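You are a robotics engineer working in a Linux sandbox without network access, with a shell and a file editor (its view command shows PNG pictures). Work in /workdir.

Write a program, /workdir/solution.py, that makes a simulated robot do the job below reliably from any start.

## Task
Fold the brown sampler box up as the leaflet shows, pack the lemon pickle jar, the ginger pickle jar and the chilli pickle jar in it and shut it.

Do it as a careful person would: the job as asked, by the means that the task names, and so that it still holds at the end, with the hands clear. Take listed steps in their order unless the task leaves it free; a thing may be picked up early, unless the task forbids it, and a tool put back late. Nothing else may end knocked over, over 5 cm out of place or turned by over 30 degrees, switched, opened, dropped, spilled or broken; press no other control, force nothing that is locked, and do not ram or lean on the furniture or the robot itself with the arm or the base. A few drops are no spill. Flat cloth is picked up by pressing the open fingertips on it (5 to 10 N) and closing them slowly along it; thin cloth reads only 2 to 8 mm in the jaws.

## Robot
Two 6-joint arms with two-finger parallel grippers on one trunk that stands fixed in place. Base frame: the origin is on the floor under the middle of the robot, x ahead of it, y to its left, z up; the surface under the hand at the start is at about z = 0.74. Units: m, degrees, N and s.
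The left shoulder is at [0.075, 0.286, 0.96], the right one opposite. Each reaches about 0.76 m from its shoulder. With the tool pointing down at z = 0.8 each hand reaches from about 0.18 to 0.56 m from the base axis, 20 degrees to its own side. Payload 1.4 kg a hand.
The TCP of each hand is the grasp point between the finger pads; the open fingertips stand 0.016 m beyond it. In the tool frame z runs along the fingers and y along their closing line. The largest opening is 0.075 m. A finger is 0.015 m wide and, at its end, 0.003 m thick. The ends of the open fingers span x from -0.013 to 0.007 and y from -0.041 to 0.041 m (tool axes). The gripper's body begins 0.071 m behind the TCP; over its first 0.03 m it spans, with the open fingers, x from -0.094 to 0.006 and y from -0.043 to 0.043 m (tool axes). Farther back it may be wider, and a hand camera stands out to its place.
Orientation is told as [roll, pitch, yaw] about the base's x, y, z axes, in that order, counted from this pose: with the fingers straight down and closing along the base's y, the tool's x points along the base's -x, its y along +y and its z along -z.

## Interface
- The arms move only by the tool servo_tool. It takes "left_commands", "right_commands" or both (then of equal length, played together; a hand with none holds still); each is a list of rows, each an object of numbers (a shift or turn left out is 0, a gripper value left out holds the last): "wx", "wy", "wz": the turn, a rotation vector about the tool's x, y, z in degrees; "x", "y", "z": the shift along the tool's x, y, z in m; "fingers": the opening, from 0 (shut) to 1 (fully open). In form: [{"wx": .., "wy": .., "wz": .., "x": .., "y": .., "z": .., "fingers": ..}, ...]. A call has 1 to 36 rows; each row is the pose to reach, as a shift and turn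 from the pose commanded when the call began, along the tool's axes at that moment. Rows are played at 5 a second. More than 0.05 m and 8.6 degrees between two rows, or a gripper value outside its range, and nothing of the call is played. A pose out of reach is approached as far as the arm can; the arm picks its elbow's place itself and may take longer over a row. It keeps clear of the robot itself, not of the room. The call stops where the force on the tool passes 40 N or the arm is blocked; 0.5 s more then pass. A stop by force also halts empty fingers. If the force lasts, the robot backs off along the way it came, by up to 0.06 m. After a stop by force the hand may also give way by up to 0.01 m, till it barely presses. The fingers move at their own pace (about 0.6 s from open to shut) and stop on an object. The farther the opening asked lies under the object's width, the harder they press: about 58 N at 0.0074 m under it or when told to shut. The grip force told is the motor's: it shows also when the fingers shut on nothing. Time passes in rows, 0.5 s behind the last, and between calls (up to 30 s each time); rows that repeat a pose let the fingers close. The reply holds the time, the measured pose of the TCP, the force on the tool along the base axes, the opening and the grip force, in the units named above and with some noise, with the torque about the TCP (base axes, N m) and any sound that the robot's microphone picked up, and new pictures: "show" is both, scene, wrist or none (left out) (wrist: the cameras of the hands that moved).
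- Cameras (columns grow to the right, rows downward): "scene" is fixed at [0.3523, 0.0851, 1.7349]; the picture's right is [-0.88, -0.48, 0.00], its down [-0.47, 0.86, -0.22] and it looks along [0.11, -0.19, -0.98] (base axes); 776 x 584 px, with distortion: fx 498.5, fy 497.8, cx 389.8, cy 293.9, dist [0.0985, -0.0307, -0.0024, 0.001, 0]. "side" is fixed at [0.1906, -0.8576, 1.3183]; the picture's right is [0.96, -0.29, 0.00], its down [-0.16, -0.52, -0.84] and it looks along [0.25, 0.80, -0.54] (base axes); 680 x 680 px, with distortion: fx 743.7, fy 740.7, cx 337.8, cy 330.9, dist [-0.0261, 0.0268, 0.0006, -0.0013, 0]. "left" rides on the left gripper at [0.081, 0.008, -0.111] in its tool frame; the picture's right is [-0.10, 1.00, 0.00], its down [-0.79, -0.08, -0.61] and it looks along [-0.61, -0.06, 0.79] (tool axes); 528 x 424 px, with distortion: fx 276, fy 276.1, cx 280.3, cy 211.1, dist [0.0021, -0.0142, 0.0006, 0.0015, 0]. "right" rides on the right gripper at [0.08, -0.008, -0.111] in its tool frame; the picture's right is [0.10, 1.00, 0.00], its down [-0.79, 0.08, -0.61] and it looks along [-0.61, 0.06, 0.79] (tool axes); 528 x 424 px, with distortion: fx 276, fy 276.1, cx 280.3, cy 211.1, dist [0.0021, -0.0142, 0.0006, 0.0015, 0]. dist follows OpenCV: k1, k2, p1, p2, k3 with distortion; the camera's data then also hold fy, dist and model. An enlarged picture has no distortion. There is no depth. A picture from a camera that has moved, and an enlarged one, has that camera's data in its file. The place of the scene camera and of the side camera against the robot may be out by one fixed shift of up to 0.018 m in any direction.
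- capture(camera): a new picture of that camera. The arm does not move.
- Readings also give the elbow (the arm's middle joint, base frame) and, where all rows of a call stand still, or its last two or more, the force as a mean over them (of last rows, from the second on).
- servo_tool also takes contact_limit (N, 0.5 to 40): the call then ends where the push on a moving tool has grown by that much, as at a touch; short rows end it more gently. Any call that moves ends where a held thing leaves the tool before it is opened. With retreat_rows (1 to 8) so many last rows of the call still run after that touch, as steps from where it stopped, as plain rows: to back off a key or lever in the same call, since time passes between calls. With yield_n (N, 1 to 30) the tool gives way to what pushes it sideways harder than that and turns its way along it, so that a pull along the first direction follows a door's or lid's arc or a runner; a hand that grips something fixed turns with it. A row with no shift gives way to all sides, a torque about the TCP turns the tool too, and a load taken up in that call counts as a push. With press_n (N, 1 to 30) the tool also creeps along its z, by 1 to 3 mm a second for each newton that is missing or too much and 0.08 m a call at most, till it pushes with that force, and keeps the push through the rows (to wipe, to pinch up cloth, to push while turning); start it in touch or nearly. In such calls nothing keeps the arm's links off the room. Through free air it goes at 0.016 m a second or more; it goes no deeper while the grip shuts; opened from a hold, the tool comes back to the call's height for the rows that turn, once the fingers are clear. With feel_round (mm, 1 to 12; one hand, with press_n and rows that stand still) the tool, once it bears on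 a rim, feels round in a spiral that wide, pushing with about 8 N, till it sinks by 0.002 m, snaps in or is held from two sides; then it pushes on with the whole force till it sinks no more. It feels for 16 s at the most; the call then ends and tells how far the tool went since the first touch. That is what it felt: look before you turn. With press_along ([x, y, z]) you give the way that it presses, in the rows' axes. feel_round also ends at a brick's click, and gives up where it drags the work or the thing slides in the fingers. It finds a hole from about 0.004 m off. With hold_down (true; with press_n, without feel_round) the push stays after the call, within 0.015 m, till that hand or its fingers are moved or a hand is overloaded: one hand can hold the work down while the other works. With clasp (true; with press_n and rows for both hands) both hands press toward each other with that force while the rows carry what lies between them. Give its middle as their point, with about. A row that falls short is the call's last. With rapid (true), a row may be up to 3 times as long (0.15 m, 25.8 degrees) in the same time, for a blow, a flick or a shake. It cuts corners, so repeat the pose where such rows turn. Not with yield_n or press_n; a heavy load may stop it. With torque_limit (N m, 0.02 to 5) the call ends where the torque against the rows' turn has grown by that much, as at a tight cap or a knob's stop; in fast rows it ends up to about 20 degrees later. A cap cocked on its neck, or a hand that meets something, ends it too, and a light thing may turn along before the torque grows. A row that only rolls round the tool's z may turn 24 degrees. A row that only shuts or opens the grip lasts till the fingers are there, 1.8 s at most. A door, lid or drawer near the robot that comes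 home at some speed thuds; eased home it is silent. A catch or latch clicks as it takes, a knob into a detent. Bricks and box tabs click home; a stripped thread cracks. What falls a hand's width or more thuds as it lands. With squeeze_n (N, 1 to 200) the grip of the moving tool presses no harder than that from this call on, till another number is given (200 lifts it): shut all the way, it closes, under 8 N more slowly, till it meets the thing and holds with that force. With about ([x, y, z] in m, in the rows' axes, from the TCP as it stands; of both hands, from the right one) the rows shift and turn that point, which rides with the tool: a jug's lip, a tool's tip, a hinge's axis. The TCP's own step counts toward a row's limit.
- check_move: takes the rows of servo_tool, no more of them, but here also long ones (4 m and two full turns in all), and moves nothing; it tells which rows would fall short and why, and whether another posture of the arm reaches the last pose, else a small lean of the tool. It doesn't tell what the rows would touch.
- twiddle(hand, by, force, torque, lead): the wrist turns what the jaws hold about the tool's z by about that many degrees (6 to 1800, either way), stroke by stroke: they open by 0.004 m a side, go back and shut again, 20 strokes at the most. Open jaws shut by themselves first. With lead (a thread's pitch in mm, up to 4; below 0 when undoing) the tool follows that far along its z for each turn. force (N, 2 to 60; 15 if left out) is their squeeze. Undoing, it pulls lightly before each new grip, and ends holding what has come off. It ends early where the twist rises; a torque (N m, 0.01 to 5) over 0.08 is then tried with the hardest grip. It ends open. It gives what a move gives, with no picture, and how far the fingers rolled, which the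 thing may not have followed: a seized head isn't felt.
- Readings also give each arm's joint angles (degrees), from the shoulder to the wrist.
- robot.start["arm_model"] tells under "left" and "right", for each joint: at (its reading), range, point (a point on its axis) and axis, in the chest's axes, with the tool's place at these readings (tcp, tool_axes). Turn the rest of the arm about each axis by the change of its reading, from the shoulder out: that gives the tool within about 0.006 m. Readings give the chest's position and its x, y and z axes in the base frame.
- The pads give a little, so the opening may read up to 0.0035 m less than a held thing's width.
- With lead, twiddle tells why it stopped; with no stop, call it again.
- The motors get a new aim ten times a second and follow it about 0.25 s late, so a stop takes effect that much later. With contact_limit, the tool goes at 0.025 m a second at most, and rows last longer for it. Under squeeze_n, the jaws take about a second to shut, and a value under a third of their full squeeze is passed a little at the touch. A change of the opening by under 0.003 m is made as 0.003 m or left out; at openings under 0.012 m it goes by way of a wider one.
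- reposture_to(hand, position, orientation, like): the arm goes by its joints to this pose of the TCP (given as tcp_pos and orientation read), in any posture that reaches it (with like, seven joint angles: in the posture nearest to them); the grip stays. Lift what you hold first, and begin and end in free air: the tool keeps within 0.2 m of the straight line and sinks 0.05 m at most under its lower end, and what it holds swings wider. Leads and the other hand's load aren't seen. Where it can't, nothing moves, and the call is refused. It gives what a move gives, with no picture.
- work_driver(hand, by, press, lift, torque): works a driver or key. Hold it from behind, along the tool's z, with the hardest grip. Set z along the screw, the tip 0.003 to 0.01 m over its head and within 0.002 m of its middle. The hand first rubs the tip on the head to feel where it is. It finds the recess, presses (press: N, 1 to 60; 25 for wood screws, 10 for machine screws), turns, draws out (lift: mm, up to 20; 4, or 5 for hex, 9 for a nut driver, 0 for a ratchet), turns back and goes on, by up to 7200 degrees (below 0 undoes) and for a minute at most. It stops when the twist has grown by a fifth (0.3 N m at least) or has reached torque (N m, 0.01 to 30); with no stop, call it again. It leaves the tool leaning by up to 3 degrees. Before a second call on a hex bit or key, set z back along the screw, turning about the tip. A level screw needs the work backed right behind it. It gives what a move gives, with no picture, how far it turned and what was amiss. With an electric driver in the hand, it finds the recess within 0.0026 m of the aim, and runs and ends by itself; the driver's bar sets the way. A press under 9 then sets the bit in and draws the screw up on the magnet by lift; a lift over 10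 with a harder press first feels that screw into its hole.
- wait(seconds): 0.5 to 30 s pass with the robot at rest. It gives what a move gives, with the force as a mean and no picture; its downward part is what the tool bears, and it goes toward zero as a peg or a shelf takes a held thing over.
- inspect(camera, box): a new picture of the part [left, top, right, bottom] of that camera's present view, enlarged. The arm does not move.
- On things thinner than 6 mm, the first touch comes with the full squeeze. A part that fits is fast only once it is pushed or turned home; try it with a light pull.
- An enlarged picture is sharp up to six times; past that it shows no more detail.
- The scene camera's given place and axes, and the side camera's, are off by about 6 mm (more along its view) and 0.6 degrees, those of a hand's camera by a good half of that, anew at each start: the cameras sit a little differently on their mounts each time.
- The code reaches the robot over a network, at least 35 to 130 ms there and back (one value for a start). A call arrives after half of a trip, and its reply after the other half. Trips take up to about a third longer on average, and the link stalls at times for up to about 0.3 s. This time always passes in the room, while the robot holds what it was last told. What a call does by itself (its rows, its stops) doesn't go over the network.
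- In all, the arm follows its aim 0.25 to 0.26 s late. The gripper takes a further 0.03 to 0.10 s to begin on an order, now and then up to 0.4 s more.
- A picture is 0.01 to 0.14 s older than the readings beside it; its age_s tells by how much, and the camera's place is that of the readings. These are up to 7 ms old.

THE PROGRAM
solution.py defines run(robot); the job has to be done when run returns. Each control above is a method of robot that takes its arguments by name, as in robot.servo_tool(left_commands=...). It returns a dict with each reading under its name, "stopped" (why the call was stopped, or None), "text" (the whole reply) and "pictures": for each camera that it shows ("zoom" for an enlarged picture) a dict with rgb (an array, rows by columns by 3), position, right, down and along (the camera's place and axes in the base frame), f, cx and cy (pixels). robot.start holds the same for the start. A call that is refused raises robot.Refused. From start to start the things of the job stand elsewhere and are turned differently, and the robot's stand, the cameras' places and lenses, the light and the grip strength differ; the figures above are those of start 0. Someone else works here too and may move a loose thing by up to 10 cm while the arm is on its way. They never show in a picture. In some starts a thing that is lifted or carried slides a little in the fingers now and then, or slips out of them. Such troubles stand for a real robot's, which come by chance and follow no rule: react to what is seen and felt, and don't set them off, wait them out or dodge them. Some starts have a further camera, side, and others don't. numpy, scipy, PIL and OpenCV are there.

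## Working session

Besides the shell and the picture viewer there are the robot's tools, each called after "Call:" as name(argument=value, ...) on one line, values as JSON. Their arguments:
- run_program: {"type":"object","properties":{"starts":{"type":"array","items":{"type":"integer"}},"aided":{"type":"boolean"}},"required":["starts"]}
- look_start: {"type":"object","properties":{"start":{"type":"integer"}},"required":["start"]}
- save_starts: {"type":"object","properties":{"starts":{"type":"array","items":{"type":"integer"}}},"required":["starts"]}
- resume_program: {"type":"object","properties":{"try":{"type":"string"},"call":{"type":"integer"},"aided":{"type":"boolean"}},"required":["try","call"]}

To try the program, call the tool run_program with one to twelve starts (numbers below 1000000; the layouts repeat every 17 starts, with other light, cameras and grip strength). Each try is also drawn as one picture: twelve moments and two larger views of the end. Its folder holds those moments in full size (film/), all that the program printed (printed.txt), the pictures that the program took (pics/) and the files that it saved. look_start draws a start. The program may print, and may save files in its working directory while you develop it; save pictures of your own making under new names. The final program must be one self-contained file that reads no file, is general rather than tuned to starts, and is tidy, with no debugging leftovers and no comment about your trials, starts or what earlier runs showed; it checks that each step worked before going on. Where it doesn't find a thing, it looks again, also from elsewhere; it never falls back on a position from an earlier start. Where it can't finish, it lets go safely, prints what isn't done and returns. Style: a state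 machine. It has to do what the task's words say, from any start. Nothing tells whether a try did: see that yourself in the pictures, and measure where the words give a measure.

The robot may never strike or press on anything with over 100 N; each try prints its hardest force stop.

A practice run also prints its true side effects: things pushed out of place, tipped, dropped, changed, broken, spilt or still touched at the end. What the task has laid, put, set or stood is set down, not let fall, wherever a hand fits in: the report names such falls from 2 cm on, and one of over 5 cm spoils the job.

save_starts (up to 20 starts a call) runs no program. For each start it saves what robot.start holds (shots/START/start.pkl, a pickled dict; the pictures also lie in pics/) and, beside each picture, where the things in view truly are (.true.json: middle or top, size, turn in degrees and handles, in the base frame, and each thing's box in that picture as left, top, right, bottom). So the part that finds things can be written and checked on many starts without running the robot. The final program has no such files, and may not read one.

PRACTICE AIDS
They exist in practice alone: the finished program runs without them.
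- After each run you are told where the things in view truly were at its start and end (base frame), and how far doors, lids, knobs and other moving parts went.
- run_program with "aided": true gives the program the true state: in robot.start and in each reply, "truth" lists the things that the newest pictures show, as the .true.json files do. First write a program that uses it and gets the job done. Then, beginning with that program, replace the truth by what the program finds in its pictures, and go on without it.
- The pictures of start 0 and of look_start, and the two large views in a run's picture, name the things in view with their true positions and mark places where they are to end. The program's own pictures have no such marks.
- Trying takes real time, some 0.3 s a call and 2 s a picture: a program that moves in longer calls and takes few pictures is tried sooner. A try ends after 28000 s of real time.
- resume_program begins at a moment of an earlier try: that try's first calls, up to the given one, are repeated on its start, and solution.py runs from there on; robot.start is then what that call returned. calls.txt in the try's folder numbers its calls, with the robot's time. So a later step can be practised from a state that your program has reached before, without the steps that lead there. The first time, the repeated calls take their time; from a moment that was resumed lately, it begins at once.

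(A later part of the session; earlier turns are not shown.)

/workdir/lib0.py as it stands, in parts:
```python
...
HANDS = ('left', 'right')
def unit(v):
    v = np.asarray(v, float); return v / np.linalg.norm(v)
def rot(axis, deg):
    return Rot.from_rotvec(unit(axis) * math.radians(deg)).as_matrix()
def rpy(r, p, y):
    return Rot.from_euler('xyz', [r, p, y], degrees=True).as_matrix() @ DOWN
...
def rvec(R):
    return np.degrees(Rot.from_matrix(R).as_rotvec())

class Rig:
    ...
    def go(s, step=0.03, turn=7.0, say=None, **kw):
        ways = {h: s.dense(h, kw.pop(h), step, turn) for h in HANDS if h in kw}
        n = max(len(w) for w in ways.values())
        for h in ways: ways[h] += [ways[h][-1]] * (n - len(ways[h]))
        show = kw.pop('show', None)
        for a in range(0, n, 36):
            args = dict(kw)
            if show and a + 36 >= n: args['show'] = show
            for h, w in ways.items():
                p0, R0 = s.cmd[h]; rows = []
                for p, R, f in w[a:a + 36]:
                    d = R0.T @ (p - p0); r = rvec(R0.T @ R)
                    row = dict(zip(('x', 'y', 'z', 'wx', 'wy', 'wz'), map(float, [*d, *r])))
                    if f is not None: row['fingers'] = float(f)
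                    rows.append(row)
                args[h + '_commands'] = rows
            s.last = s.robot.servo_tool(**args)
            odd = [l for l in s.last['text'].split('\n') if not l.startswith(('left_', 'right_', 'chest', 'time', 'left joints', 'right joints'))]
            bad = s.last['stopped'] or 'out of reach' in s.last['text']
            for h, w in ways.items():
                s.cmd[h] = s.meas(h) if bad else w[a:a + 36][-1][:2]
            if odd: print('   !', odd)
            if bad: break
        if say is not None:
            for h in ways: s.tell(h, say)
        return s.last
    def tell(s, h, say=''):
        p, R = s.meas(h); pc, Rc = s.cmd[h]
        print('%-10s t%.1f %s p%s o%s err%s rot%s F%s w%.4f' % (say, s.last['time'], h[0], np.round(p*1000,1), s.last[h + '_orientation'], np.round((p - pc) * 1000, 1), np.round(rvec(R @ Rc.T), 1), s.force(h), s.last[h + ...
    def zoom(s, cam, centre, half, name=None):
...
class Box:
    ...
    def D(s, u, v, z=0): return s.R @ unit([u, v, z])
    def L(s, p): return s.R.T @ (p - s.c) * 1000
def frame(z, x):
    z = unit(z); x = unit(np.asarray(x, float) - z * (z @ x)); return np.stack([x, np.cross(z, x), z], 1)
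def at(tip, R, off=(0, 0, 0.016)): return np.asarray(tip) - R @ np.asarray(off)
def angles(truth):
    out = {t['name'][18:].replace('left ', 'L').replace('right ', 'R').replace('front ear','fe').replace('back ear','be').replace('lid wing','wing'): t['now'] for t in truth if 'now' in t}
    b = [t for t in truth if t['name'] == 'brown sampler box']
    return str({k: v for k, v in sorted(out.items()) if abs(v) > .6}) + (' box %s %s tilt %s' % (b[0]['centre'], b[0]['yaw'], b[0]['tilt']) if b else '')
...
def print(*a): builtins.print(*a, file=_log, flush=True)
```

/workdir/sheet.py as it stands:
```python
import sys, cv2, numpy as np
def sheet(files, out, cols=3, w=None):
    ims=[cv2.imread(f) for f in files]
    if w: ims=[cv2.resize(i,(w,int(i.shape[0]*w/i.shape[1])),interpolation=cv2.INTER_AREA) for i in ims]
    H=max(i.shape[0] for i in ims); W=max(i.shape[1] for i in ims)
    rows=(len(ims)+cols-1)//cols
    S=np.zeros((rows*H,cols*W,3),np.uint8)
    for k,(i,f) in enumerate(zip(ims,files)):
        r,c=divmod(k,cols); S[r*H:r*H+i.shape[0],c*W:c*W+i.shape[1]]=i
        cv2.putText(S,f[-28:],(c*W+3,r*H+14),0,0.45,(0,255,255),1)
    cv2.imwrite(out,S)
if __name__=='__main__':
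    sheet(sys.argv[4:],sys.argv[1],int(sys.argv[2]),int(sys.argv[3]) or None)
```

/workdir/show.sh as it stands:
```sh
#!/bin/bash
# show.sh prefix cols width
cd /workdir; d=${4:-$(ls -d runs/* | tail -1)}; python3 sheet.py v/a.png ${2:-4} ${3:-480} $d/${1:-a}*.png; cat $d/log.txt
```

View /workdir/v/a.png

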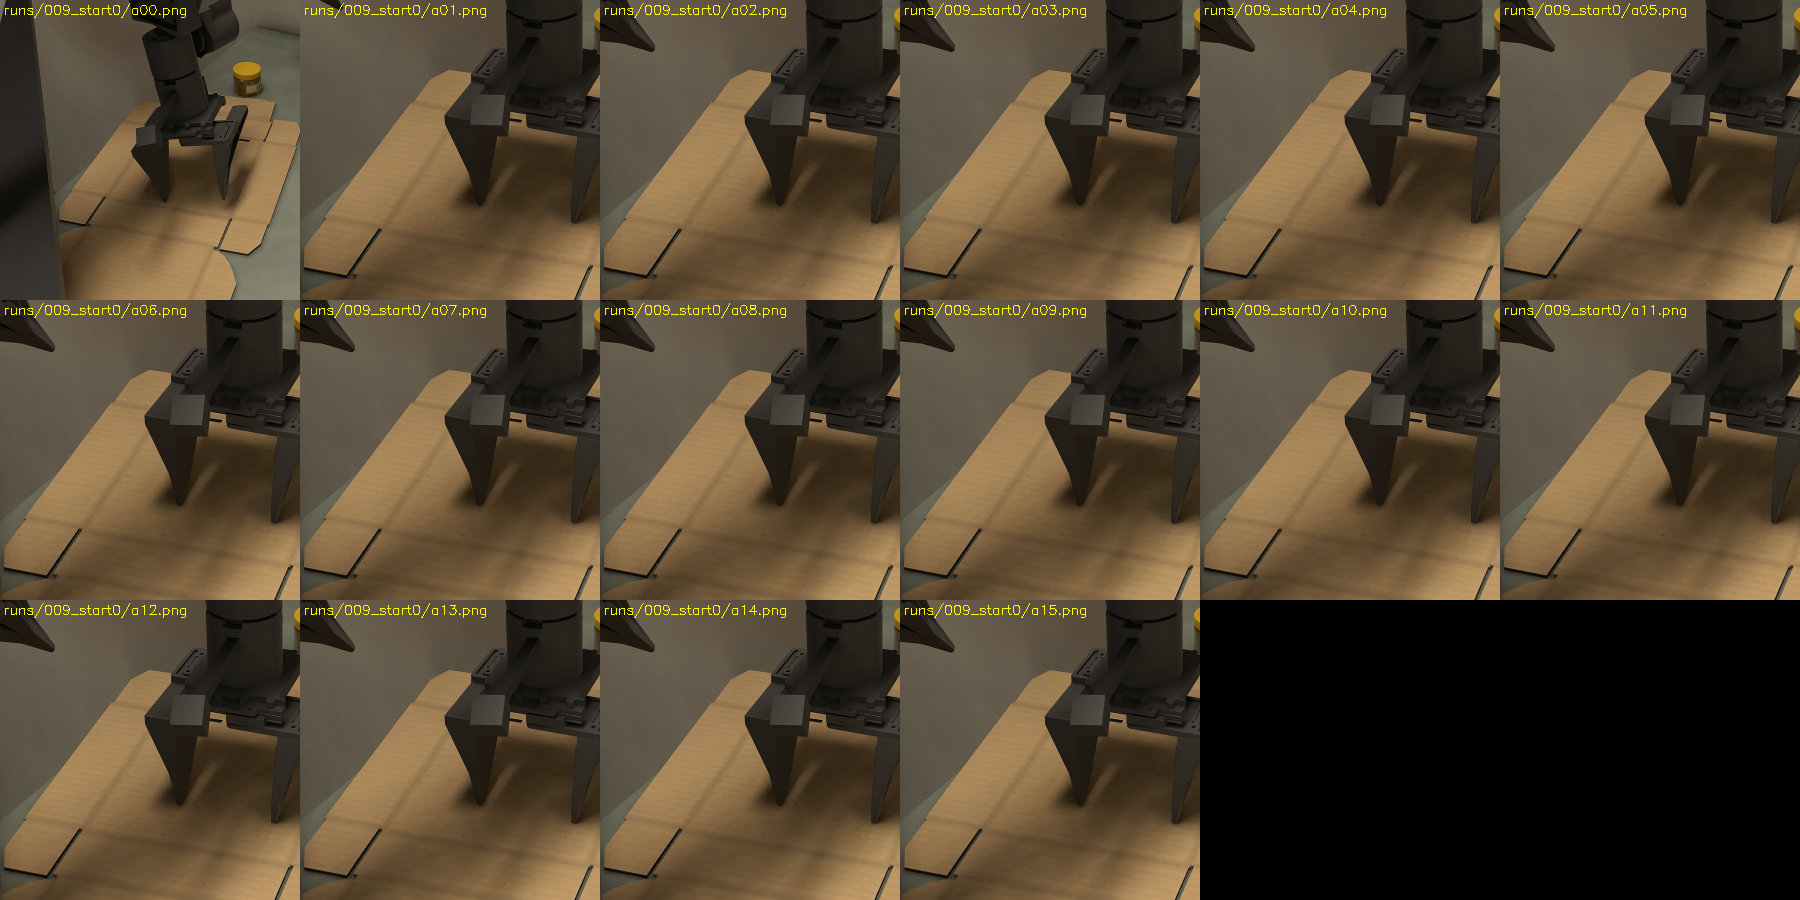

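```bash
cd /workdir
python3 - <<'E'
import pickle,numpy as np,cv2
def ray(p,uv):
    K=np.array([[p['f'],0,p['cx']],[0,p['fy'],p['cy']],[0,0,1]])
    xy=cv2.undistortPoints(np.array([[uv]],float),K,np.array(p['dist']))[0,0]
    d=xy[0]*p['right']+xy[1]*p['down']+p['along']; return p['position'],d/np.linalg.norm(d)
def tri(rs):
    A=sum(np.eye(3)-np.outer(d,d) for o,d in rs); b=sum((np.eye(3)-np.outer(d,d))@o for o,d in rs); return np.linalg.solve(A,b)
P=lambda i,c='scene':pickle.load(open(f'shots/{i}/start.pkl','rb'))['pictures'][c]
s=776/620
print('right front top',tri([ray(P(0),(615,210)),ray(P(2),((748-620)*s,148*s)),ray(P(4),(127*s,(677-466)*s))]))
print('right front bottom',tri([ray(P(2),((757-620)*s,179*s)),ray(P(4),(130*s,(690-466)*s)),ray(P(0),(604,221))]))
print('right back top',tri([ray(P(0),(747,268)),ray(P(2),((748-620)*s,62*s)),ray(P(4),(105*s,(578-466)*s))]))
m=pickle.load(open('shots/0/start.pkl','rb'))['arm_model']
for h in m:
    pt=np.array(m[h]['point']); print(h,[np.linalg.norm(pt[i+1]-pt[i]).round(4) for i in range(6)])
E
cat > kin.py <<'E'
class Kin:
    """Forward and inverse kinematics of one arm, from the robot's own arm model."""
    USED = [0, 1, 3, 4, 5, 6]
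    def __init__(s, model, chest):
        s.q0 = np.radians(np.array(model['at'])[s.USED])
        s.lim = np.radians(np.array(model['range'])[s.USED])
        s.pt = np.array(model['point'])[s.USED] + chest
        s.ax = np.array([unit(model['axis'][i]) for i in s.USED])
        s.tcp = np.array(model['tcp']) + chest
        U, _, V = np.linalg.svd(np.array(model['tool_axes']).T)
        s.R0 = U @ V
        s.K = [np.array([[0, -a[2], a[1]], [a[2], 0, -a[0]], [-a[1], a[0], 0]]) for a in s.ax]
    def fk(s, q):
        R = np.eye(3); t = np.zeros(3); pts = []; axs = []
        for i in range(6):
            pts.append(R @ s.pt[i] + t); axs.append(R @ s.ax[i])
            d = q[i] - s.q0[i]; K = s.K[i]
            Q = np.eye(3) + math.sin(d) * K + (1 - math.cos(d)) * (K @ K)
            t = t + R @ (s.pt[i] - Q @ s.pt[i]); R = R @ Q
        return R @ s.tcp + t, R @ s.R0, np.array(pts), np.array(axs)
    def jac(s, q):
        p, R, pts, axs = s.fk(q)
        return p, R, np.vstack([np.cross(axs, p - pts).T, axs.T])
    def ik(s, p, R, q=None):
        q = np.array(s.q0 if q is None else q, float)
        for _ in range(60):
            p1, R1, J = s.jac(q)
            e = np.r_[p - p1, 0.2 * Rot.from_matrix(R @ R1.T).as_rotvec()]
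            if np.linalg.norm(e) < 1e-4: break
            J[3:] *= 0.2
            dq = np.linalg.solve(J.T @ J + 1e-4 * np.eye(6), J.T @ e)
            q += dq * min(1, 0.4 / np.abs(dq).max()); q[2] = max(q[2], 0.01)
        q = (q + math.pi) % (2 * math.pi) - math.pi
        margin = np.degrees(np.minimum(q - s.lim[:, 0], s.lim[:, 1] - q))
        return q, (margin.min() if np.linalg.norm(e) < 1e-3 else -99)
E
cat > tk.py <<'E'
exec(open('lib0.py').read().split('import builtins')[0]); exec(open('kin.py').read())
s=pickle.load(open('shots/0/start.pkl','rb'))
K={h:Kin(s['arm_model'][h],np.array([0,0,.96])) for h in HANDS}
if __name__=='__main__':
    for h,p,o in [('right',[.4646,-.2195,.7937],[23.9,-.1,58.1]),('left',[.3199,-.0656,.7942],[-18,-22.1,-24.7]),('left',[.2237,.0023,.8326],[37.5,-8.6,-97.1]),('left',[.2202,.0134,.8675],[33.7,-11,-87.3])]:
        q,m=K[h].ik(np.array(p),rpy(*o)); print(np.degrees(q).round(1),m); P,R,pts,_=K[h].fk(q); print(pts[2:].round(3).tolist(),'cam',P+R@[.081,.008,-.111])
E
python3 tk.py
```

```text
right front top [ 0.16340052 -0.41792788  0.89012535]
right front bottom [ 0.14993116 -0.44339533  0.78219745]
right back top [-0.07708766 -0.42713151  0.86656273]
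left [np.float64(0.0455), np.float64(0.0), np.float64(0.2639), np.float64(0.2523), np.float64(0.0839), np.float64(0.053)]
right [np.float64(0.0455), np.float64(0.0), np.float64(0.264), np.float64(0.2522), np.float64(0.0839), np.float64(0.0529)]
[  9.6  68.7  44.2  85.4  74.4 -51.1] 2.586146668464347
[[0.322, -0.256, 1.056], [0.568, -0.214, 1.016], [0.582, -0.212, 0.933], [0.533, -0.21, 0.914]] cam [ 0.4537 -0.3083  0.8983]
[ 49.6  35.4 105.4  11.9  82.6  23.2] 69.59270516761939
[[0.172, 0.168, 1.175], [0.302, 0.015, 1.023], [0.347, -0.038, 0.975], [0.331, -0.026, 0.926]] cam [0.234  0.02   0.8592]
[ 78.9  18.4 128.3  12.2 122.8 -21.5] 46.70235975207374
[[0.08, 0.199, 1.21], [0.115, 0.017, 1.039], [0.127, -0.045, 0.984], [0.141, -0.016, 0.942]] cam [0.1746 0.1031 0.9124]
[ 77.4  13.2 122.8  26.9 121.3 -11.4] 52.165299195152855
[[0.077, 0.222, 1.217], [0.124, 0.014, 1.082], [0.137, -0.045, 1.023], [0.149, -0.012, 0.983]] cam [0.1607 0.1087 0.9471]
```

```bash
cd /workdir; python3 - <<'E'
s=open('lib0.py').read()
s=s.replace("'right joints'))]","'right joints', 'stops so far'))]")
s=s.replace("            if bad: break\n","            if bad and not s.allow: raise RuntimeError('move fell short')\n            if bad: break\n").replace("s.n = 0","s.n = 0; s.allow = False")
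s=s.replace("print('%-10s t%.1f %s p%s o%s err%s rot%s F%s w%.4f' % (say, s.last['time'], h[0], np.round(p*1000,1), s.last[h + '_orientation'], np.round((p - pc) * 1000, 1), np.round(rvec(R @ Rc.T), 1), s.force(h), s.last[h + '_width']))",
"B = s.B; print('%-8s t%.0f %s tip%s err%s rot%.1f F%s' % (say, s.last['time'], h[0], np.round(B.L(p + R[:, 2] * .016), 1), np.round(B.R.T @ (p - pc) * 1000, 1), np.linalg.norm(rvec(R @ Rc.T)), np.round(B.R.T @ s.force(h))))")
open('lib0.py','w').write(s)
E
cat > e2.py <<'E'
def run(robot):
    g=Rig(robot); g.cams=robot.start['pictures']; B=g.B=Box(robot.start['truth'])
    k=[0]
    def look(name,c=(0,-80,30),half=.11):
        g.zoom('side',B.P(*c),half,'a%02d'%k[0]); k[0]+=1; print('  >>',k[0]-1,name,angles(g.truth))
        return {t['name'][18:]:t.get('now') for t in g.truth}
    RL=frame(B.D(-.3,-.45,-1),B.D(0,1,0))
    g.go(left=[(at(B.P(30,40,40),RL),RL,0),(at(B.P(30,40,10),RL),RL)])
    g.go(left=[(at(B.P(30,43,-6),RL),RL),(None,None)],step=.005,say='hold')
    ok=False
    for f,tilt in ((1,.35),(0,.1),(0,.4)):
        RR=frame(B.D(0,tilt,-1),B.D(-1,0,0)); off=(0,(-1 if RR[:,1]@B.D(0,1,0)>0 else 1)*f*.0375,.016)
        W=lambda v,z:(at(B.P(-20,v,z),RR,off),RR,f)
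        g.go(right=[W(-150,40),W(-142,10)])
        g.go(right=[W(-140,1),W(-140,1)],step=.005,say='down')
        g.go(right=[W(-126,1),W(-124,-3),W(-118,-3),W(-118,-3)],step=.004,say='in')
        look('in',(-20,-130,5),.02)
        for v,z in ((-117,8),(-114,14),(-108,20),(-100,25)):
            g.go(right=[W(v,z)],step=.02,say='up')
            a=look('up',(-20,-125,z),.03)
            if a['left side']<2: break
        else:
            ok=True; break
    if not ok: return
    for v,z in ((-92,25),(-82,25),(-70,30),(-60,30),(-50,25)):
        g.go(right=[W(v,z),W(v,z),W(v,z)],step=.01,say='push')
        look('pushed')
        g.go(right=[W(-105,20),W(-125,8)],step=.015)
        look('free')
    robot.wait(seconds=15); look('wait')
E
cat lib0.py e2.py > solution.py
```

```text
(no output)
```

Call:
run_program(starts=[0], aided=true)

```text
start 0: the program ran to its end; ended at 26 s after 22 calls; force stops 0; side effects: sampler is still touched; picture: runs/010_start0/film.png
truly, at the start (base frame, m): brown sampler box middle [0.341, -0.12, 0.741], turned 148.0 degrees; lemon pickle jar middle [0.472, 0.058, 0.76], turned 74.0 degrees; brown sampler box inside top [0.34, -0.122, 0.743], turned 148.0 degrees; ginger pickle jar middle [0.641, -0.131, 0.76], turned -167.0 degrees; chilli pickle jar middle [0.616, 0.123, 0.76], turned -70.0 degrees; brown sampler box back wall middle [0.282, -0.215, 0.741], turned to -0.0 degrees (shut 90.0, open 0.0); brown sampler box left back ear middle [0.372, -0.27, 0.741], turned to 0.0 degrees (shut 90.0, open 0.0); brown sampler box left side middle [0.431, -0.176, 0.741], turned to 0.0 degrees (shut 90.0, open 0.0); brown sampler box lid middle [0.226, -0.305, 0.741], turned to 0.0 degrees (shut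 90.0, open 0.0); brown sampler box right back ear middle [0.192, -0.158, 0.741], turned to 0.0 degrees (shut 90.0, open 0.0); brown sampler box left lid wing middle [0.306, -0.358, 0.741], turned to 0.0 degrees (shut 90.0, open 0.0); brown sampler box right front ear middle [0.31, 0.031, 0.741], turned to -0.0 degrees (shut 90.0, open 0.0); brown sampler box right side middle [0.25, -0.064, 0.741], turned to 0.0 degrees (shut 90.0, open 0.0); brown sampler box front wall middle [0.399, -0.026, 0.741], turned to -0.0 degrees (shut 90.0, open 0.0); brown sampler box left front ear middle [0.49, -0.081, 0.741], turned to -0.0 degrees (shut 90.0, open 0.0); brown sampler box right lid wing middle [0.143, -0.257, 0.741], turned to 0.0 degrees (shut 90.0, open 0.0)
truly, at the end (base frame, m): brown sampler box middle [0.341, -0.121, 0.741], turned 148.0 degrees; lemon pickle jar middle [0.472, 0.058, 0.76], turned 74.0 degrees; brown sampler box inside top [0.34, -0.123, 0.743], turned 148.0 degrees; ginger pickle jar middle [0.641, -0.131, 0.76], turned -167.0 degrees; chilli pickle jar middle [0.616, 0.123, 0.76], turned -70.0 degrees; brown sampler box left side middle [0.431, -0.177, 0.742], turned to 0.3 degrees (shut 90.0, open 0.0); brown sampler box right side middle [0.251, -0.065, 0.741], turned to 0.0 degrees (shut 90.0, open 0.0); brown sampler box front wall middle [0.4, -0.027, 0.742], turned to 0.0 degrees (shut 90.0, open 0.0); brown sampler box left back ear middle [0.372, -0.271, 0.742], turned to 0.0 degrees (shut 90.0, open 0.0); brown sampler box right front ear middle [0.31, 0.03, 0.742], turned to 0.0 degrees (shut 90.0, open 0.0); brown sampler box wall top middle [0.414, -0.003, 0.742], turned to -0.0 degrees (shut 90.0, open 0.0); brown sampler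 box left front ear middle [0.49, -0.082, 0.742], turned to -0.0 degrees (shut 90.0, open 0.0); brown sampler box inner wall middle [0.429, 0.02, 0.742], turned to -0.0 degrees (shut 90.0, open 0.0); brown sampler box back wall middle [0.282, -0.216, 0.741], turned to 0.0 degrees (shut 90.0, open 0.0); brown sampler box right back ear middle [0.192, -0.159, 0.742], turned to 0.0 degrees (shut 90.0, open 0.0); brown sampler box left lid wing middle [0.306, -0.359, 0.742], turned to -0.0 degrees (shut 90.0, open 0.0)
truly, parts that move: brown sampler box back wall turns from 90 (shut) to 0 (open) degrees: -0 at the start, -0 to -0 on the way, 0 at the end; brown sampler box left back ear turns from 90 (shut) to 0 (open) degrees: 0 at the start, 0 to 0 on the way, 0 at the end; brown sampler box left side turns from 90 (shut) to 0 (open) degrees: 0 at the start, 0 to 5.7 on the way, 0.3 at the end; brown sampler box lid turns from 90 (shut) to 0 (open) degrees: 0 at the start, 0 to 0 on the way, -0 at the end; brown sampler box right back ear turns from 90 (shut) to 0 (open) degrees: 0 at the start, 0 to 0 on the way, 0 at the end; brown sampler box left lid wing turns from 90 (shut) to 0 (open) degrees: 0 at the start, 0 to 0 on the way, -0 at the end; brown sampler box right front ear turns from 90 (shut) to 0 (open) degrees: -0 at the start, -0 to -0 on the way, 0 at the end; brown sampler box right side turns from 90 (shut) to 0 (open) degrees: 0 at the start, 0 to 0 on the way, 0 at the end
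```

```bash
cd /workdir; ./show.sh a 6 300
```

```text
hold     t4 l tip[30.4 42.   1.2] err[ 0.5 -1.1  7.2] rot0.4 F[ 4.  4. 17.]
down     t9 r tip[ -20.2 -105.1   14.6] err[-0.1 -0.4  1.2] rot0.5 F[-1.  1.  1.]
in       t11 r tip[-20.6 -91.6  10.5] err[-0.5 -8.4  1.3] rot2.3 F[ 3. -5.  5.]
  >> 0 in {} box [0.341, -0.121, 0.741] 148.0 tilt 0
up       t12 r tip[-20.  -84.4  18.9] err[ 0.1 -2.6 -1.4] rot0.9 F[ 2. -4. -2.]
  >> 1 up {} box [0.341, -0.121, 0.741] 148.0 tilt 0
down     t15 r tip[ -19.7 -140.     1.6] err[ 0.2 -0.   0.6] rot0.2 F[0. 1. 0.]
in       t18 r tip[ -19.1 -128.5   -0.6] err[ 1.  -9.8  2.5] rot2.6 F[ 3. -5.  6.]
  >> 2 in {} box [0.341, -0.121, 0.741] 148.0 tilt 0
up       t19 r tip[ -18.4 -128.4    5.6] err[  1.6 -10.6  -2.3] rot2.8 F[ 4. -6. -3.]
  >> 3 up {'Lside': 5.7} box [0.341, -0.121, 0.741] 148.0 tilt 0
up       t20 r tip[ -20.  -116.    12.3] err[ 0.1 -1.8 -1.7] rot0.8 F[ 1. -1. -0.]
  >> 4 up {} box [0.341, -0.121, 0.741] 148.0 tilt 0
down     t23 r tip[ -20.5 -139.9    1.3] err[-0.4  0.2  0.3] rot0.4 F[-0. -2. -0.]
in       t25 r tip[ -19.6 -127.8   -1.3] err[ 0.4 -9.3  1.9] rot2.2 F[ 2. -8.  8.]
  >> 5 in {} box [0.341, -0.121, 0.741] 148.0 tilt 0
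up       t26 r tip[ -20.4 -120.7    5.6] err[-0.3 -3.5 -2.4] rot1.0 F[ 3. -4. -1.]
  >> 6 up {} box [0.341, -0.121, 0.741] 148.0 tilt 0
```

View /workdir/v/a.png

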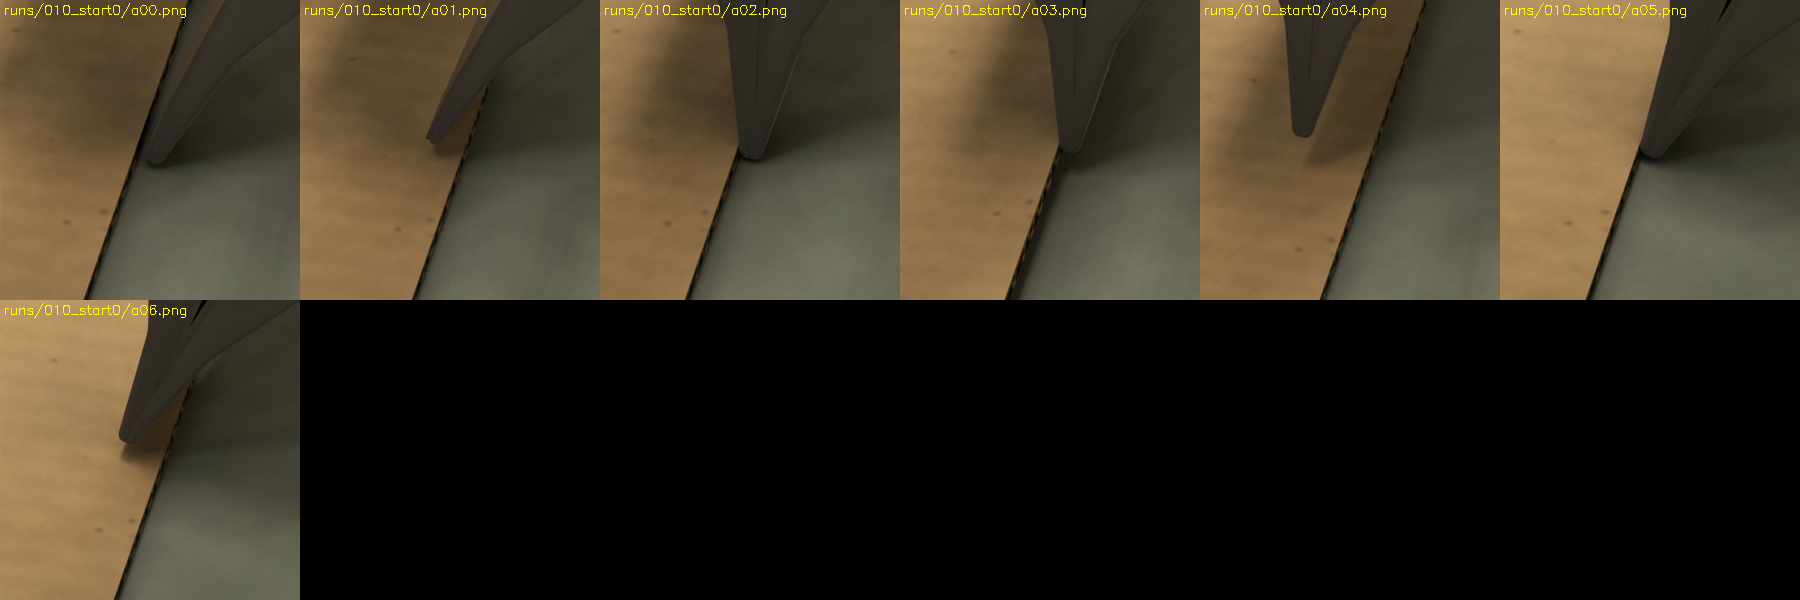

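```bash
cd /workdir; cat > e2.py <<'E'
def run(robot):
    g=Rig(robot); g.cams=robot.start['pictures']; B=g.B=Box(robot.start['truth'])
    k=[0]
    def look(name,c=(0,-80,30),half=.11):
        g.zoom('side',B.P(*c),half,'a%02d'%k[0]); k[0]+=1; print('  >>',k[0]-1,name,angles(g.truth))
        return {t['name'][18:]:t.get('now') for t in g.truth}
    RL=frame(B.D(-.3,-.45,-1),B.D(0,1,0))
    g.go(left=[(at(B.P(30,40,40),RL),RL,0),(at(B.P(30,40,10),RL),RL)])
    g.go(left=[(at(B.P(30,43,-9),RL),RL),(None,None)],step=.005,say='hold')
    for f,tilt in ((0,.2),):
        RR=frame(B.D(0,tilt,-1),B.D(-1,0,0)); off=(0,0,.016)
        W=lambda v,z:(at(B.P(-20,v,z),RR,off),RR,f)
        g.go(right=[W(-150,40),W(-142,10)])
        g.go(right=[W(-140,1),W(-140,1)],step=.005,say='down')
        g.go(right=[W(-126,1),W(-124,-3),W(-100,-3),W(-100,-3)],step=.004,say='in')
        for v,z in ((-100,8),(-97,14),(-91,20),(-83,25)):
            g.go(right=[W(v,z)],step=.02,say='up')
            a=look('up',(-20,-125,z),.03)
            if a['left side']<2: break
    g.go(left=[(g.cmd['left'][0]+[0,0.05,.08],None)],right=[W(-100,80)])
    RR=frame(B.D(0,0,-1),B.D(0,1,0)@rot([0,0,1],-50))
    g.go(right=[(at(B.P(-50,-20,40),RR),RR),(at(B.P(-50,-20,10),RR),RR)])
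    g.go(right=[(at(B.P(-50,-20,-8),RR),RR),(None,None)],step=.005,say='hold')
    RL=frame(B.D(0,-.45,-1),B.D(-1,0,0))
    V=lambda v,z:(at(B.P(70,v,z),RL),RL,0)
    g.go(left=[V(160,60),V(150,-20),V(150,-20)],say='under')
    g.go(left=[V(130,-20),V(122,-10),V(115,5),V(115,5)],step=.008,say='under')
    C=(30,70,30)
    look('up',C)
    for v,z in ((105,15),(95,22),(84,25),(70,28),(60,26),(50,18)):
        g.go(left=[V(v,z),V(v,z),V(v,z)],step=.008,say='push')
        look('pushed',C)
        g.go(left=[V(105,12),V(130,-5),V(130,-5)],step=.015)
        look('free',C)
    robot.wait(seconds=15); look('wait',C)
E
cat lib0.py e2.py > solution.py
```

```text
(no output)
```

Call:
run_program(starts=[0], aided=true)

```text
start 0: the program crashed; ended at 23 s after 13 calls; force stops 0; side effects: sampler is still touched; picture: runs/011_start0/film.png
truly, at the start (base frame, m): brown sampler box middle [0.341, -0.12, 0.741], turned 148.0 degrees; lemon pickle jar middle [0.472, 0.058, 0.76], turned 74.0 degrees; brown sampler box inside top [0.34, -0.122, 0.743], turned 148.0 degrees; ginger pickle jar middle [0.641, -0.131, 0.76], turned -167.0 degrees; chilli pickle jar middle [0.616, 0.123, 0.76], turned -70.0 degrees; brown sampler box back wall middle [0.282, -0.215, 0.741], turned to -0.0 degrees (shut 90.0, open 0.0); brown sampler box left back ear middle [0.372, -0.27, 0.741], turned to 0.0 degrees (shut 90.0, open 0.0); brown sampler box left side middle [0.431, -0.176, 0.741], turned to 0.0 degrees (shut 90.0, open 0.0); brown sampler box lid middle [0.226, -0.305, 0.741], turned to 0.0 degrees (shut 90.0, open 0.0); brown sampler box right back ear middle [0.192, -0.158, 0.741], turned to 0.0 degrees (shut 90.0, open 0.0); brown sampler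 box left lid wing middle [0.306, -0.358, 0.741], turned to 0.0 degrees (shut 90.0, open 0.0); brown sampler box right front ear middle [0.31, 0.031, 0.741], turned to -0.0 degrees (shut 90.0, open 0.0); brown sampler box right side middle [0.25, -0.064, 0.741], turned to 0.0 degrees (shut 90.0, open 0.0); brown sampler box front wall middle [0.399, -0.026, 0.741], turned to -0.0 degrees (shut 90.0, open 0.0); brown sampler box left front ear middle [0.49, -0.081, 0.741], turned to -0.0 degrees (shut 90.0, open 0.0); brown sampler box right lid wing middle [0.143, -0.257, 0.741], turned to 0.0 degrees (shut 90.0, open 0.0)
truly, at the end (base frame, m): brown sampler box middle [0.341, -0.121, 0.741], turned 148.0 degrees; lemon pickle jar middle [0.472, 0.058, 0.76], turned 74.0 degrees; brown sampler box inside top [0.34, -0.122, 0.743], turned 148.0 degrees; ginger pickle jar middle [0.641, -0.131, 0.76], turned -167.0 degrees; chilli pickle jar middle [0.616, 0.123, 0.76], turned -70.0 degrees; brown sampler box back wall middle [0.282, -0.215, 0.741], turned to 0.1 degrees (shut 90.0, open 0.0); brown sampler box right front ear middle [0.31, 0.031, 0.742], turned to 0.0 degrees (shut 90.0, open 0.0); brown sampler box right side middle [0.251, -0.065, 0.742], turned to 0.1 degrees (shut 90.0, open 0.0); brown sampler box left side middle [0.431, -0.177, 0.741], turned to 0.1 degrees (shut 90.0, open 0.0); brown sampler box left back ear middle [0.372, -0.271, 0.742], turned to 0.1 degrees (shut 90.0, open 0.0); brown sampler box right back ear middle [0.192, -0.159, 0.741], turned to 0.1 degrees (shut 90.0, open 0.0); brown sampler box front wall middle [0.399, -0.026, 0.742], turned to 0.0 degrees (shut 90.0, open 0.0); brown sampler box lid middle [0.226, -0.305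, 0.742], turned to -0.1 degrees (shut 90.0, open 0.0); brown sampler box wall top middle [0.414, -0.003, 0.742], turned to -0.0 degrees (shut 90.0, open 0.0); brown sampler box left front ear middle [0.49, -0.081, 0.742], turned to 0.1 degrees (shut 90.0, open 0.0); brown sampler box left lid wing middle [0.306, -0.359, 0.741], turned to 0.0 degrees (shut 90.0, open 0.0)
truly, parts that move: brown sampler box back wall turns from 90 (shut) to 0 (open) degrees: -0 at the start, -0 to 0.1 on the way, 0.1 at the end; brown sampler box left back ear turns from 90 (shut) to 0 (open) degrees: 0 at the start, 0 to 0.1 on the way, 0.1 at the end; brown sampler box left side turns from 90 (shut) to 0 (open) degrees: 0 at the start, -0.1 to 5.8 on the way, 0.1 at the end; brown sampler box lid turns from 90 (shut) to 0 (open) degrees: 0 at the start, -0.1 to 0 on the way, -0.1 at the end; brown sampler box right back ear turns from 90 (shut) to 0 (open) degrees: 0 at the start, 0 to 0.1 on the way, 0.1 at the end; brown sampler box left lid wing turns from 90 (shut) to 0 (open) degrees: 0 at the start, 0 to 0 on the way, 0 at the end; brown sampler box right front ear turns from 90 (shut) to 0 (open) degrees: -0 at the start, -0 to -0 on the way, 0 at the end; brown sampler box right side turns from 90 (shut) to 0 (open) degrees: 0 at the start, 0 to 0.1 on the way, 0.1 at the end
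Traceback (most recent call last):
  File "solution.py", line 126, in run
    g.go(left=[V(160,60),V(150,-20),V(150,-20)],say='under')
    ~~~~^^^^^^^^^^^^^^^^^^^^^^^^^^^^^^^^^^^^^^^^^^^^^^^^^^^^
  File "solution.py", line 59, in go
    if bad and not s.allow: raise RuntimeError('move fell short')
                            ^^^^^^^^^^^^^^^^^^^^^^^^^^^^^^^^^^^^^
RuntimeError: move fell short
```

```bash
cd /workdir; ./show.sh a 6 300
```

```text
hold     t4 l tip[30.3 42.1  0.3] err[ 0.5 -1.   9.3] rot0.8 F[ 6.  7. 24.]
down     t9 r tip[ -20.7 -140.7    2.3] err[-0.7 -0.7  1.3] rot0.2 F[-0. -0. -0.]
in       t12 r tip[ -19.7 -126.4   -0.6] err[  0.4 -24.8   2.6] rot6.3 F[  1. -10.   6.]
up       t13 r tip[ -19.5 -126.7    4.8] err[  0.7 -25.   -3. ] rot6.4 F[  1. -10.  -4.]
  >> 0 up {'Lside': 5.8} box [0.341, -0.121, 0.741] 148.0 tilt 0
up       t14 r tip[ -18.4 -106.9   12.3] err[ 1.6 -9.3 -1.6] rot2.5 F[ 2. -2. -1.]
  >> 1 up {} box [0.341, -0.121, 0.741] 148.0 tilt 0
hold     t19 r tip[-50.  -19.1   0.7] err[0.1 0.8 8.7] rot0.4 F[ 1. -1. 25.]
   ! ["left hand out of reach, approached as far as the arm can: row 15 (row 15: the arm would meet the robot's body; short by 0.01 m and 0.0 degrees)"]
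```

View /workdir/v/a.png

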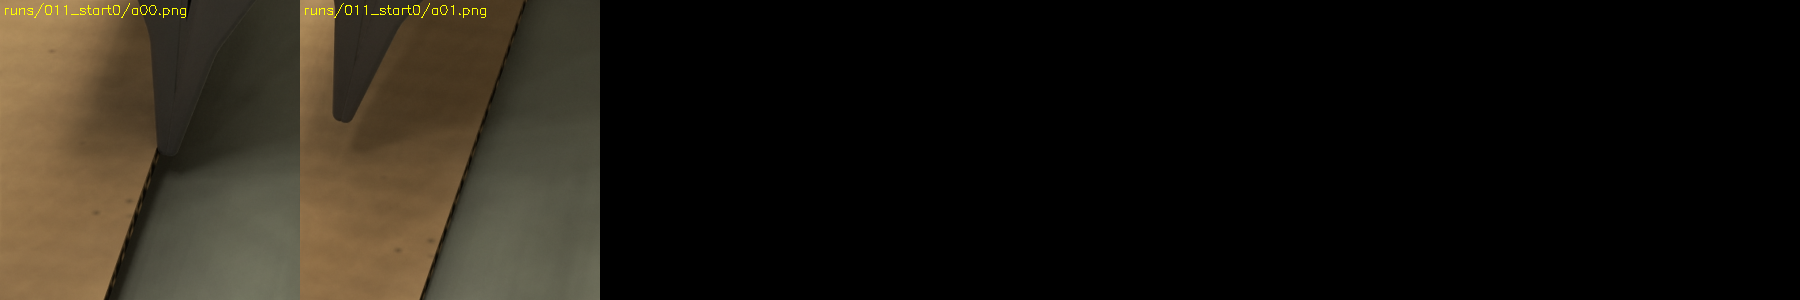

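```bash
cd /workdir; cat > e3.py <<'E'
def run(robot):
    g=Rig(robot); g.cams=robot.start['pictures']; B=g.B=Box(robot.start['truth'])
    k=[0]
    def look(name,c=(0,60,30),half=.12,cam='side'):
        g.zoom(cam,B.P(*c),half,'a%02d'%k[0]); k[0]+=1; print('  >>',k[0]-1,name,angles(g.truth))
        return {t['name'][18:]:t.get('now') for t in g.truth}
    RR=frame(B.D(0,-.3,-1),B.D(-1,0,0))
    W=lambda u,v,z:(at(B.P(u,v,z),RR),RR,0)
    g.go(right=[W(-65,-30,40),W(-65,-30,10)],left=[(g.cmd['left'][0]+[-.03,.08,0],None)])
    for z in (4,2,0):
        g.go(right=[W(-65,-30,z),W(-65,-30,z)],step=.005,say='press')
    g.go(right=[W(-65,0,0),W(-65,0,0)],step=.006,say='drag')
    look('dragged',half=.25,cam='scene')
    g.go(right=[W(-65,25,0),W(-65,25,0)],step=.006,say='drag')
    look('dragged',half=.25,cam='scene')
    g.go(right=[(g.cmd['right'][0]+[0,0,.03],None)])
    B=g.B=Box(g.truth)
    RR=frame(B.D(0.3,0.2,-1),B.D(-1,0,0))
    g.go(right=[W(-40,-10,30),W(-40,-10,8)])
    g.go(right=[W(-40,-10,-6),W(-40,-10,-6)],step=.005,say='press')
    RL=frame(B.D(0,-.45,-1),B.D(1,0,0))
    V=lambda v,z:(at(B.P(65,v,z),RL),RL,0)
    g.go(left=[V(160,60),V(155,-20),V(155,-20)],say='under')
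    g.go(left=[V(130,-20),V(122,-10),V(115,5),V(115,5)],step=.008,say='under')
    C=(30,70,30)
    look('up',C)
    for v,z in ((105,15),(95,22),(84,25),(70,28),(60,26),(50,18)):
        g.go(left=[V(v,z),V(v,z),V(v,z)],step=.008,say='push')
        look('pushed',C)
        g.go(left=[V(105,12),V(130,-5),V(130,-5)],step=.015)
        look('free',C)
    robot.wait(seconds=15); look('wait',C)
E
cat lib0.py e3.py > solution.py
```

```text
(no output)
```

Call:
run_program(starts=[10], aided=true)

```text
start 10: the program ran to its end; ended at 64 s after 40 calls; force stops 0; side effects: sampler is still touched; picture: runs/012_start10/film.png
truly, at the start (base frame, m): brown sampler box middle [0.443, 0.019, 0.741], turned 140.0 degrees; lemon pickle jar middle [0.639, 0.212, 0.76], turned -66.0 degrees; brown sampler box inside top [0.442, 0.018, 0.743], turned 140.0 degrees; ginger pickle jar middle [0.679, 0.127, 0.76], turned 172.0 degrees; chilli pickle jar middle [0.747, -0.003, 0.76], turned -141.0 degrees; brown sampler box right lid wing middle [0.229, -0.089, 0.741], turned to 0.0 degrees (shut 90.0, open 0.0); brown sampler box right back ear middle [0.291, 0.001, 0.741], turned to 0.0 degrees (shut 90.0, open 0.0); brown sampler box right front ear middle [0.434, 0.173, 0.741], turned to -0.0 degrees (shut 90.0, open 0.0); brown sampler box right side middle [0.362, 0.087, 0.741], turned to 0.0 degrees (shut 90.0, open 0.0); brown sampler box lid middle [0.305, -0.148, 0.741], turned to 0.0 degrees (shut 90.0, open 0.0); brown sampler box back wall middle [0.372, -0.067, 0.741], turned to -0.0 degrees (shut 90.0, open 0.0); brown sampler box front wall middle [0.514, 0.105, 0.741], turned to -0.0 degrees (shut 90.0, open 0.0); brown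 sampler box lid flap middle [0.24, -0.226, 0.741], turned to 0.0 degrees (shut 90.0, open 0.0); brown sampler box wall top middle [0.532, 0.126, 0.741], turned to -0.0 degrees (shut 90.0, open 0.0); brown sampler box left lid wing middle [0.377, -0.212, 0.741], turned to 0.0 degrees (shut 90.0, open 0.0); brown sampler box inner wall middle [0.55, 0.147, 0.741], turned to 0.0 degrees (shut 90.0, open 0.0)
truly, at the end (base frame, m): brown sampler box middle [0.435, 0.032, 0.741], turned 137.0 degrees; lemon pickle jar middle [0.639, 0.212, 0.76], turned -66.0 degrees; brown sampler box inside top [0.434, 0.031, 0.743], turned 137.0 degrees; ginger pickle jar middle [0.679, 0.127, 0.76], turned 172.0 degrees; chilli pickle jar middle [0.747, -0.003, 0.76], turned -141.0 degrees; brown sampler box right side middle [0.358, 0.105, 0.743], turned to 3.2 degrees (shut 90.0, open 0.0); brown sampler box back wall middle [0.359, -0.049, 0.741], turned to 0.1 degrees (shut 90.0, open 0.0); brown sampler box right front ear middle [0.436, 0.186, 0.743], turned to -0.0 degrees (shut 90.0, open 0.0); brown sampler box left side middle [0.512, -0.041, 0.742], turned to 0.1 degrees (shut 90.0, open 0.0); brown sampler box left back ear middle [0.436, -0.121, 0.742], turned to 0.1 degrees (shut 90.0, open 0.0); brown sampler box right back ear middle [0.282, 0.024, 0.743], turned to 0.1 degrees (shut 90.0, open 0.0); brown sampler box front wall middle [0.512, 0.113, 0.742], turned to 0.0 degrees (shut 90.0, open 0.0); brown sampler box wall top middle [0.531, 0.133, 0.742], turned to -0.0 degrees (shut 90.0, open 0.0); brown sampler box lid middle [0.286, -0.126, 0.742], turned to -0.1 degrees (shut 90.0, open 0.0); brown sampler box left front ear middle [0.59, 0.04, 0.742],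 turned to -0.0 degrees (shut 90.0, open 0.0); brown sampler box inner wall middle [0.55, 0.153, 0.742], turned to -0.0 degrees (shut 90.0, open 0.0)
truly, parts that move: brown sampler box right lid wing turns from 90 (shut) to 0 (open) degrees: 0 at the start, 0 to 0 on the way, 0 at the end; brown sampler box right back ear turns from 90 (shut) to 0 (open) degrees: 0 at the start, 0 to 0.1 on the way, 0.1 at the end; brown sampler box right front ear turns from 90 (shut) to 0 (open) degrees: -0 at the start, -0 to -0 on the way, -0 at the end; brown sampler box right side turns from 90 (shut) to 0 (open) degrees: 0 at the start, 0 to 18.9 on the way, 3.2 at the end; brown sampler box lid turns from 90 (shut) to 0 (open) degrees: 0 at the start, -0.1 to 0 on the way, -0.1 at the end; brown sampler box back wall turns from 90 (shut) to 0 (open) degrees: -0 at the start, -0 to 0.1 on the way, 0.1 at the end; brown sampler box front wall turns from 90 (shut) to 0 (open) degrees: -0 at the start, -0 to -0 on the way, 0 at the end; brown sampler box lid flap turns from 90 (shut) to 0 (open) degrees: 0 at the start, 0 to 0 on the way, 0 at the end
```

```bash
cd /workdir; ./show.sh a 6 300
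```

```text
press    t4 r tip[-65.6 -29.8   4.9] err[-0.5  0.   1. ] rot0.5 F[ 0. -0.  0.]
press    t4 r tip[-65.9 -30.2   2. ] err[-0.9 -0.4  0.1] rot0.5 F[-7.  1.  1.]
press    t6 r tip[-65.5 -29.5   1.6] err[-0.4  0.4  1.7] rot0.5 F[2. 1. 2.]
drag     t7 r tip[-65.4  -5.3   1.9] err[-0.3 -5.   1.8] rot1.3 F[ 2. -2.  0.]
  >> 0 dragged {} box [0.436, 0.025, 0.741] 140.0 tilt 0
drag     t9 r tip[-65.2  19.7   1.9] err[-0.1 -5.   1.8] rot1.3 F[ 0. -1.  1.]
  >> 1 dragged {} box [0.427, 0.032, 0.741] 141.0 tilt 0
press    t13 r tip[-40.4  -9.1   2.9] err[-0.4  0.7  8.8] rot0.6 F[-3. -0. 15.]
under    t18 l tip[ 65.7 155.5 -20.3] err[ 0.7  0.5 -0.3] rot0.3 F[-1. -1.  3.]
under    t21 l tip[ 63.8 135.   -4. ] err[-1.2 18.9 -8.6] rot4.5 F[ 1.  7. -2.]
  >> 2 up {'Rside': 9.3} box [0.427, 0.032, 0.741] 141.0 tilt 0
push     t22 l tip[ 65.6 132.    3.1] err[  0.5  25.5 -11.3] rot6.0 F[ 3.  4. -6.]
  >> 3 pushed {'Rside': 17.0} box [0.428, 0.032, 0.742] 140.0 tilt 0
  >> 4 free {'Rside': 5.5} box [0.428, 0.032, 0.741] 140.0 tilt 0
push     t26 l tip[ 67.4 127.6   8. ] err[  2.2  30.8 -13.3] rot7.2 F[ 2.  5. -5.]
  >> 5 pushed {'Rside': 18.9} box [0.431, 0.032, 0.741] 138.0 tilt 0
  >> 6 free {'Rside': 6.4} box [0.431, 0.032, 0.741] 138.0 tilt 0
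push     t30 l tip[66.3 88.4 22.7] err[ 1.2  4.2 -2.2] rot1.0 F[ 0. -1. -1.]
  >> 7 pushed {'Rside': 3.5} box [0.435, 0.031, 0.741] 137.0 tilt 0
  >> 8 free {'Rside': 3.5} box [0.435, 0.032, 0.741] 137.0 tilt 0
push     t35 l tip[64.9 69.4 28.9] err[-0.1 -0.6  0.9] rot0.3 F[ 1.  2. -0.]
  >> 9 pushed {'Rside': 3.5} box [0.435, 0.032, 0.741] 137.0 tilt 0
  >> 10 free {'Rside': 3.5} box [0.435, 0.032, 0.741] 137.0 tilt 0
push     t40 l tip[65.5 59.6 26.9] err[ 0.5 -0.4  0.9] rot0.3 F[-0.  3.  1.]
  >> 11 pushed {'Rside': 3.5} box [0.435, 0.032, 0.741] 137.0 tilt 0
  >> 12 free {'Rside': 3.5} box [0.435, 0.032, 0.741] 137.0 tilt 0
push     t46 l tip[64.8 49.3 18.8] err[-0.2 -0.6  0.8] rot0.3 F[0. 2. 1.]
  >> 13 pushed {'Rside': 3.2} box [0.435, 0.032, 0.741] 137.0 tilt 0
  >> 14 free {'Rside': 3.2} box [0.435, 0.032, 0.741] 137.0 tilt 0
  >> 15 wait {'Rside': 3.2} box [0.435, 0.032, 0.741] 137.0 tilt 0
```

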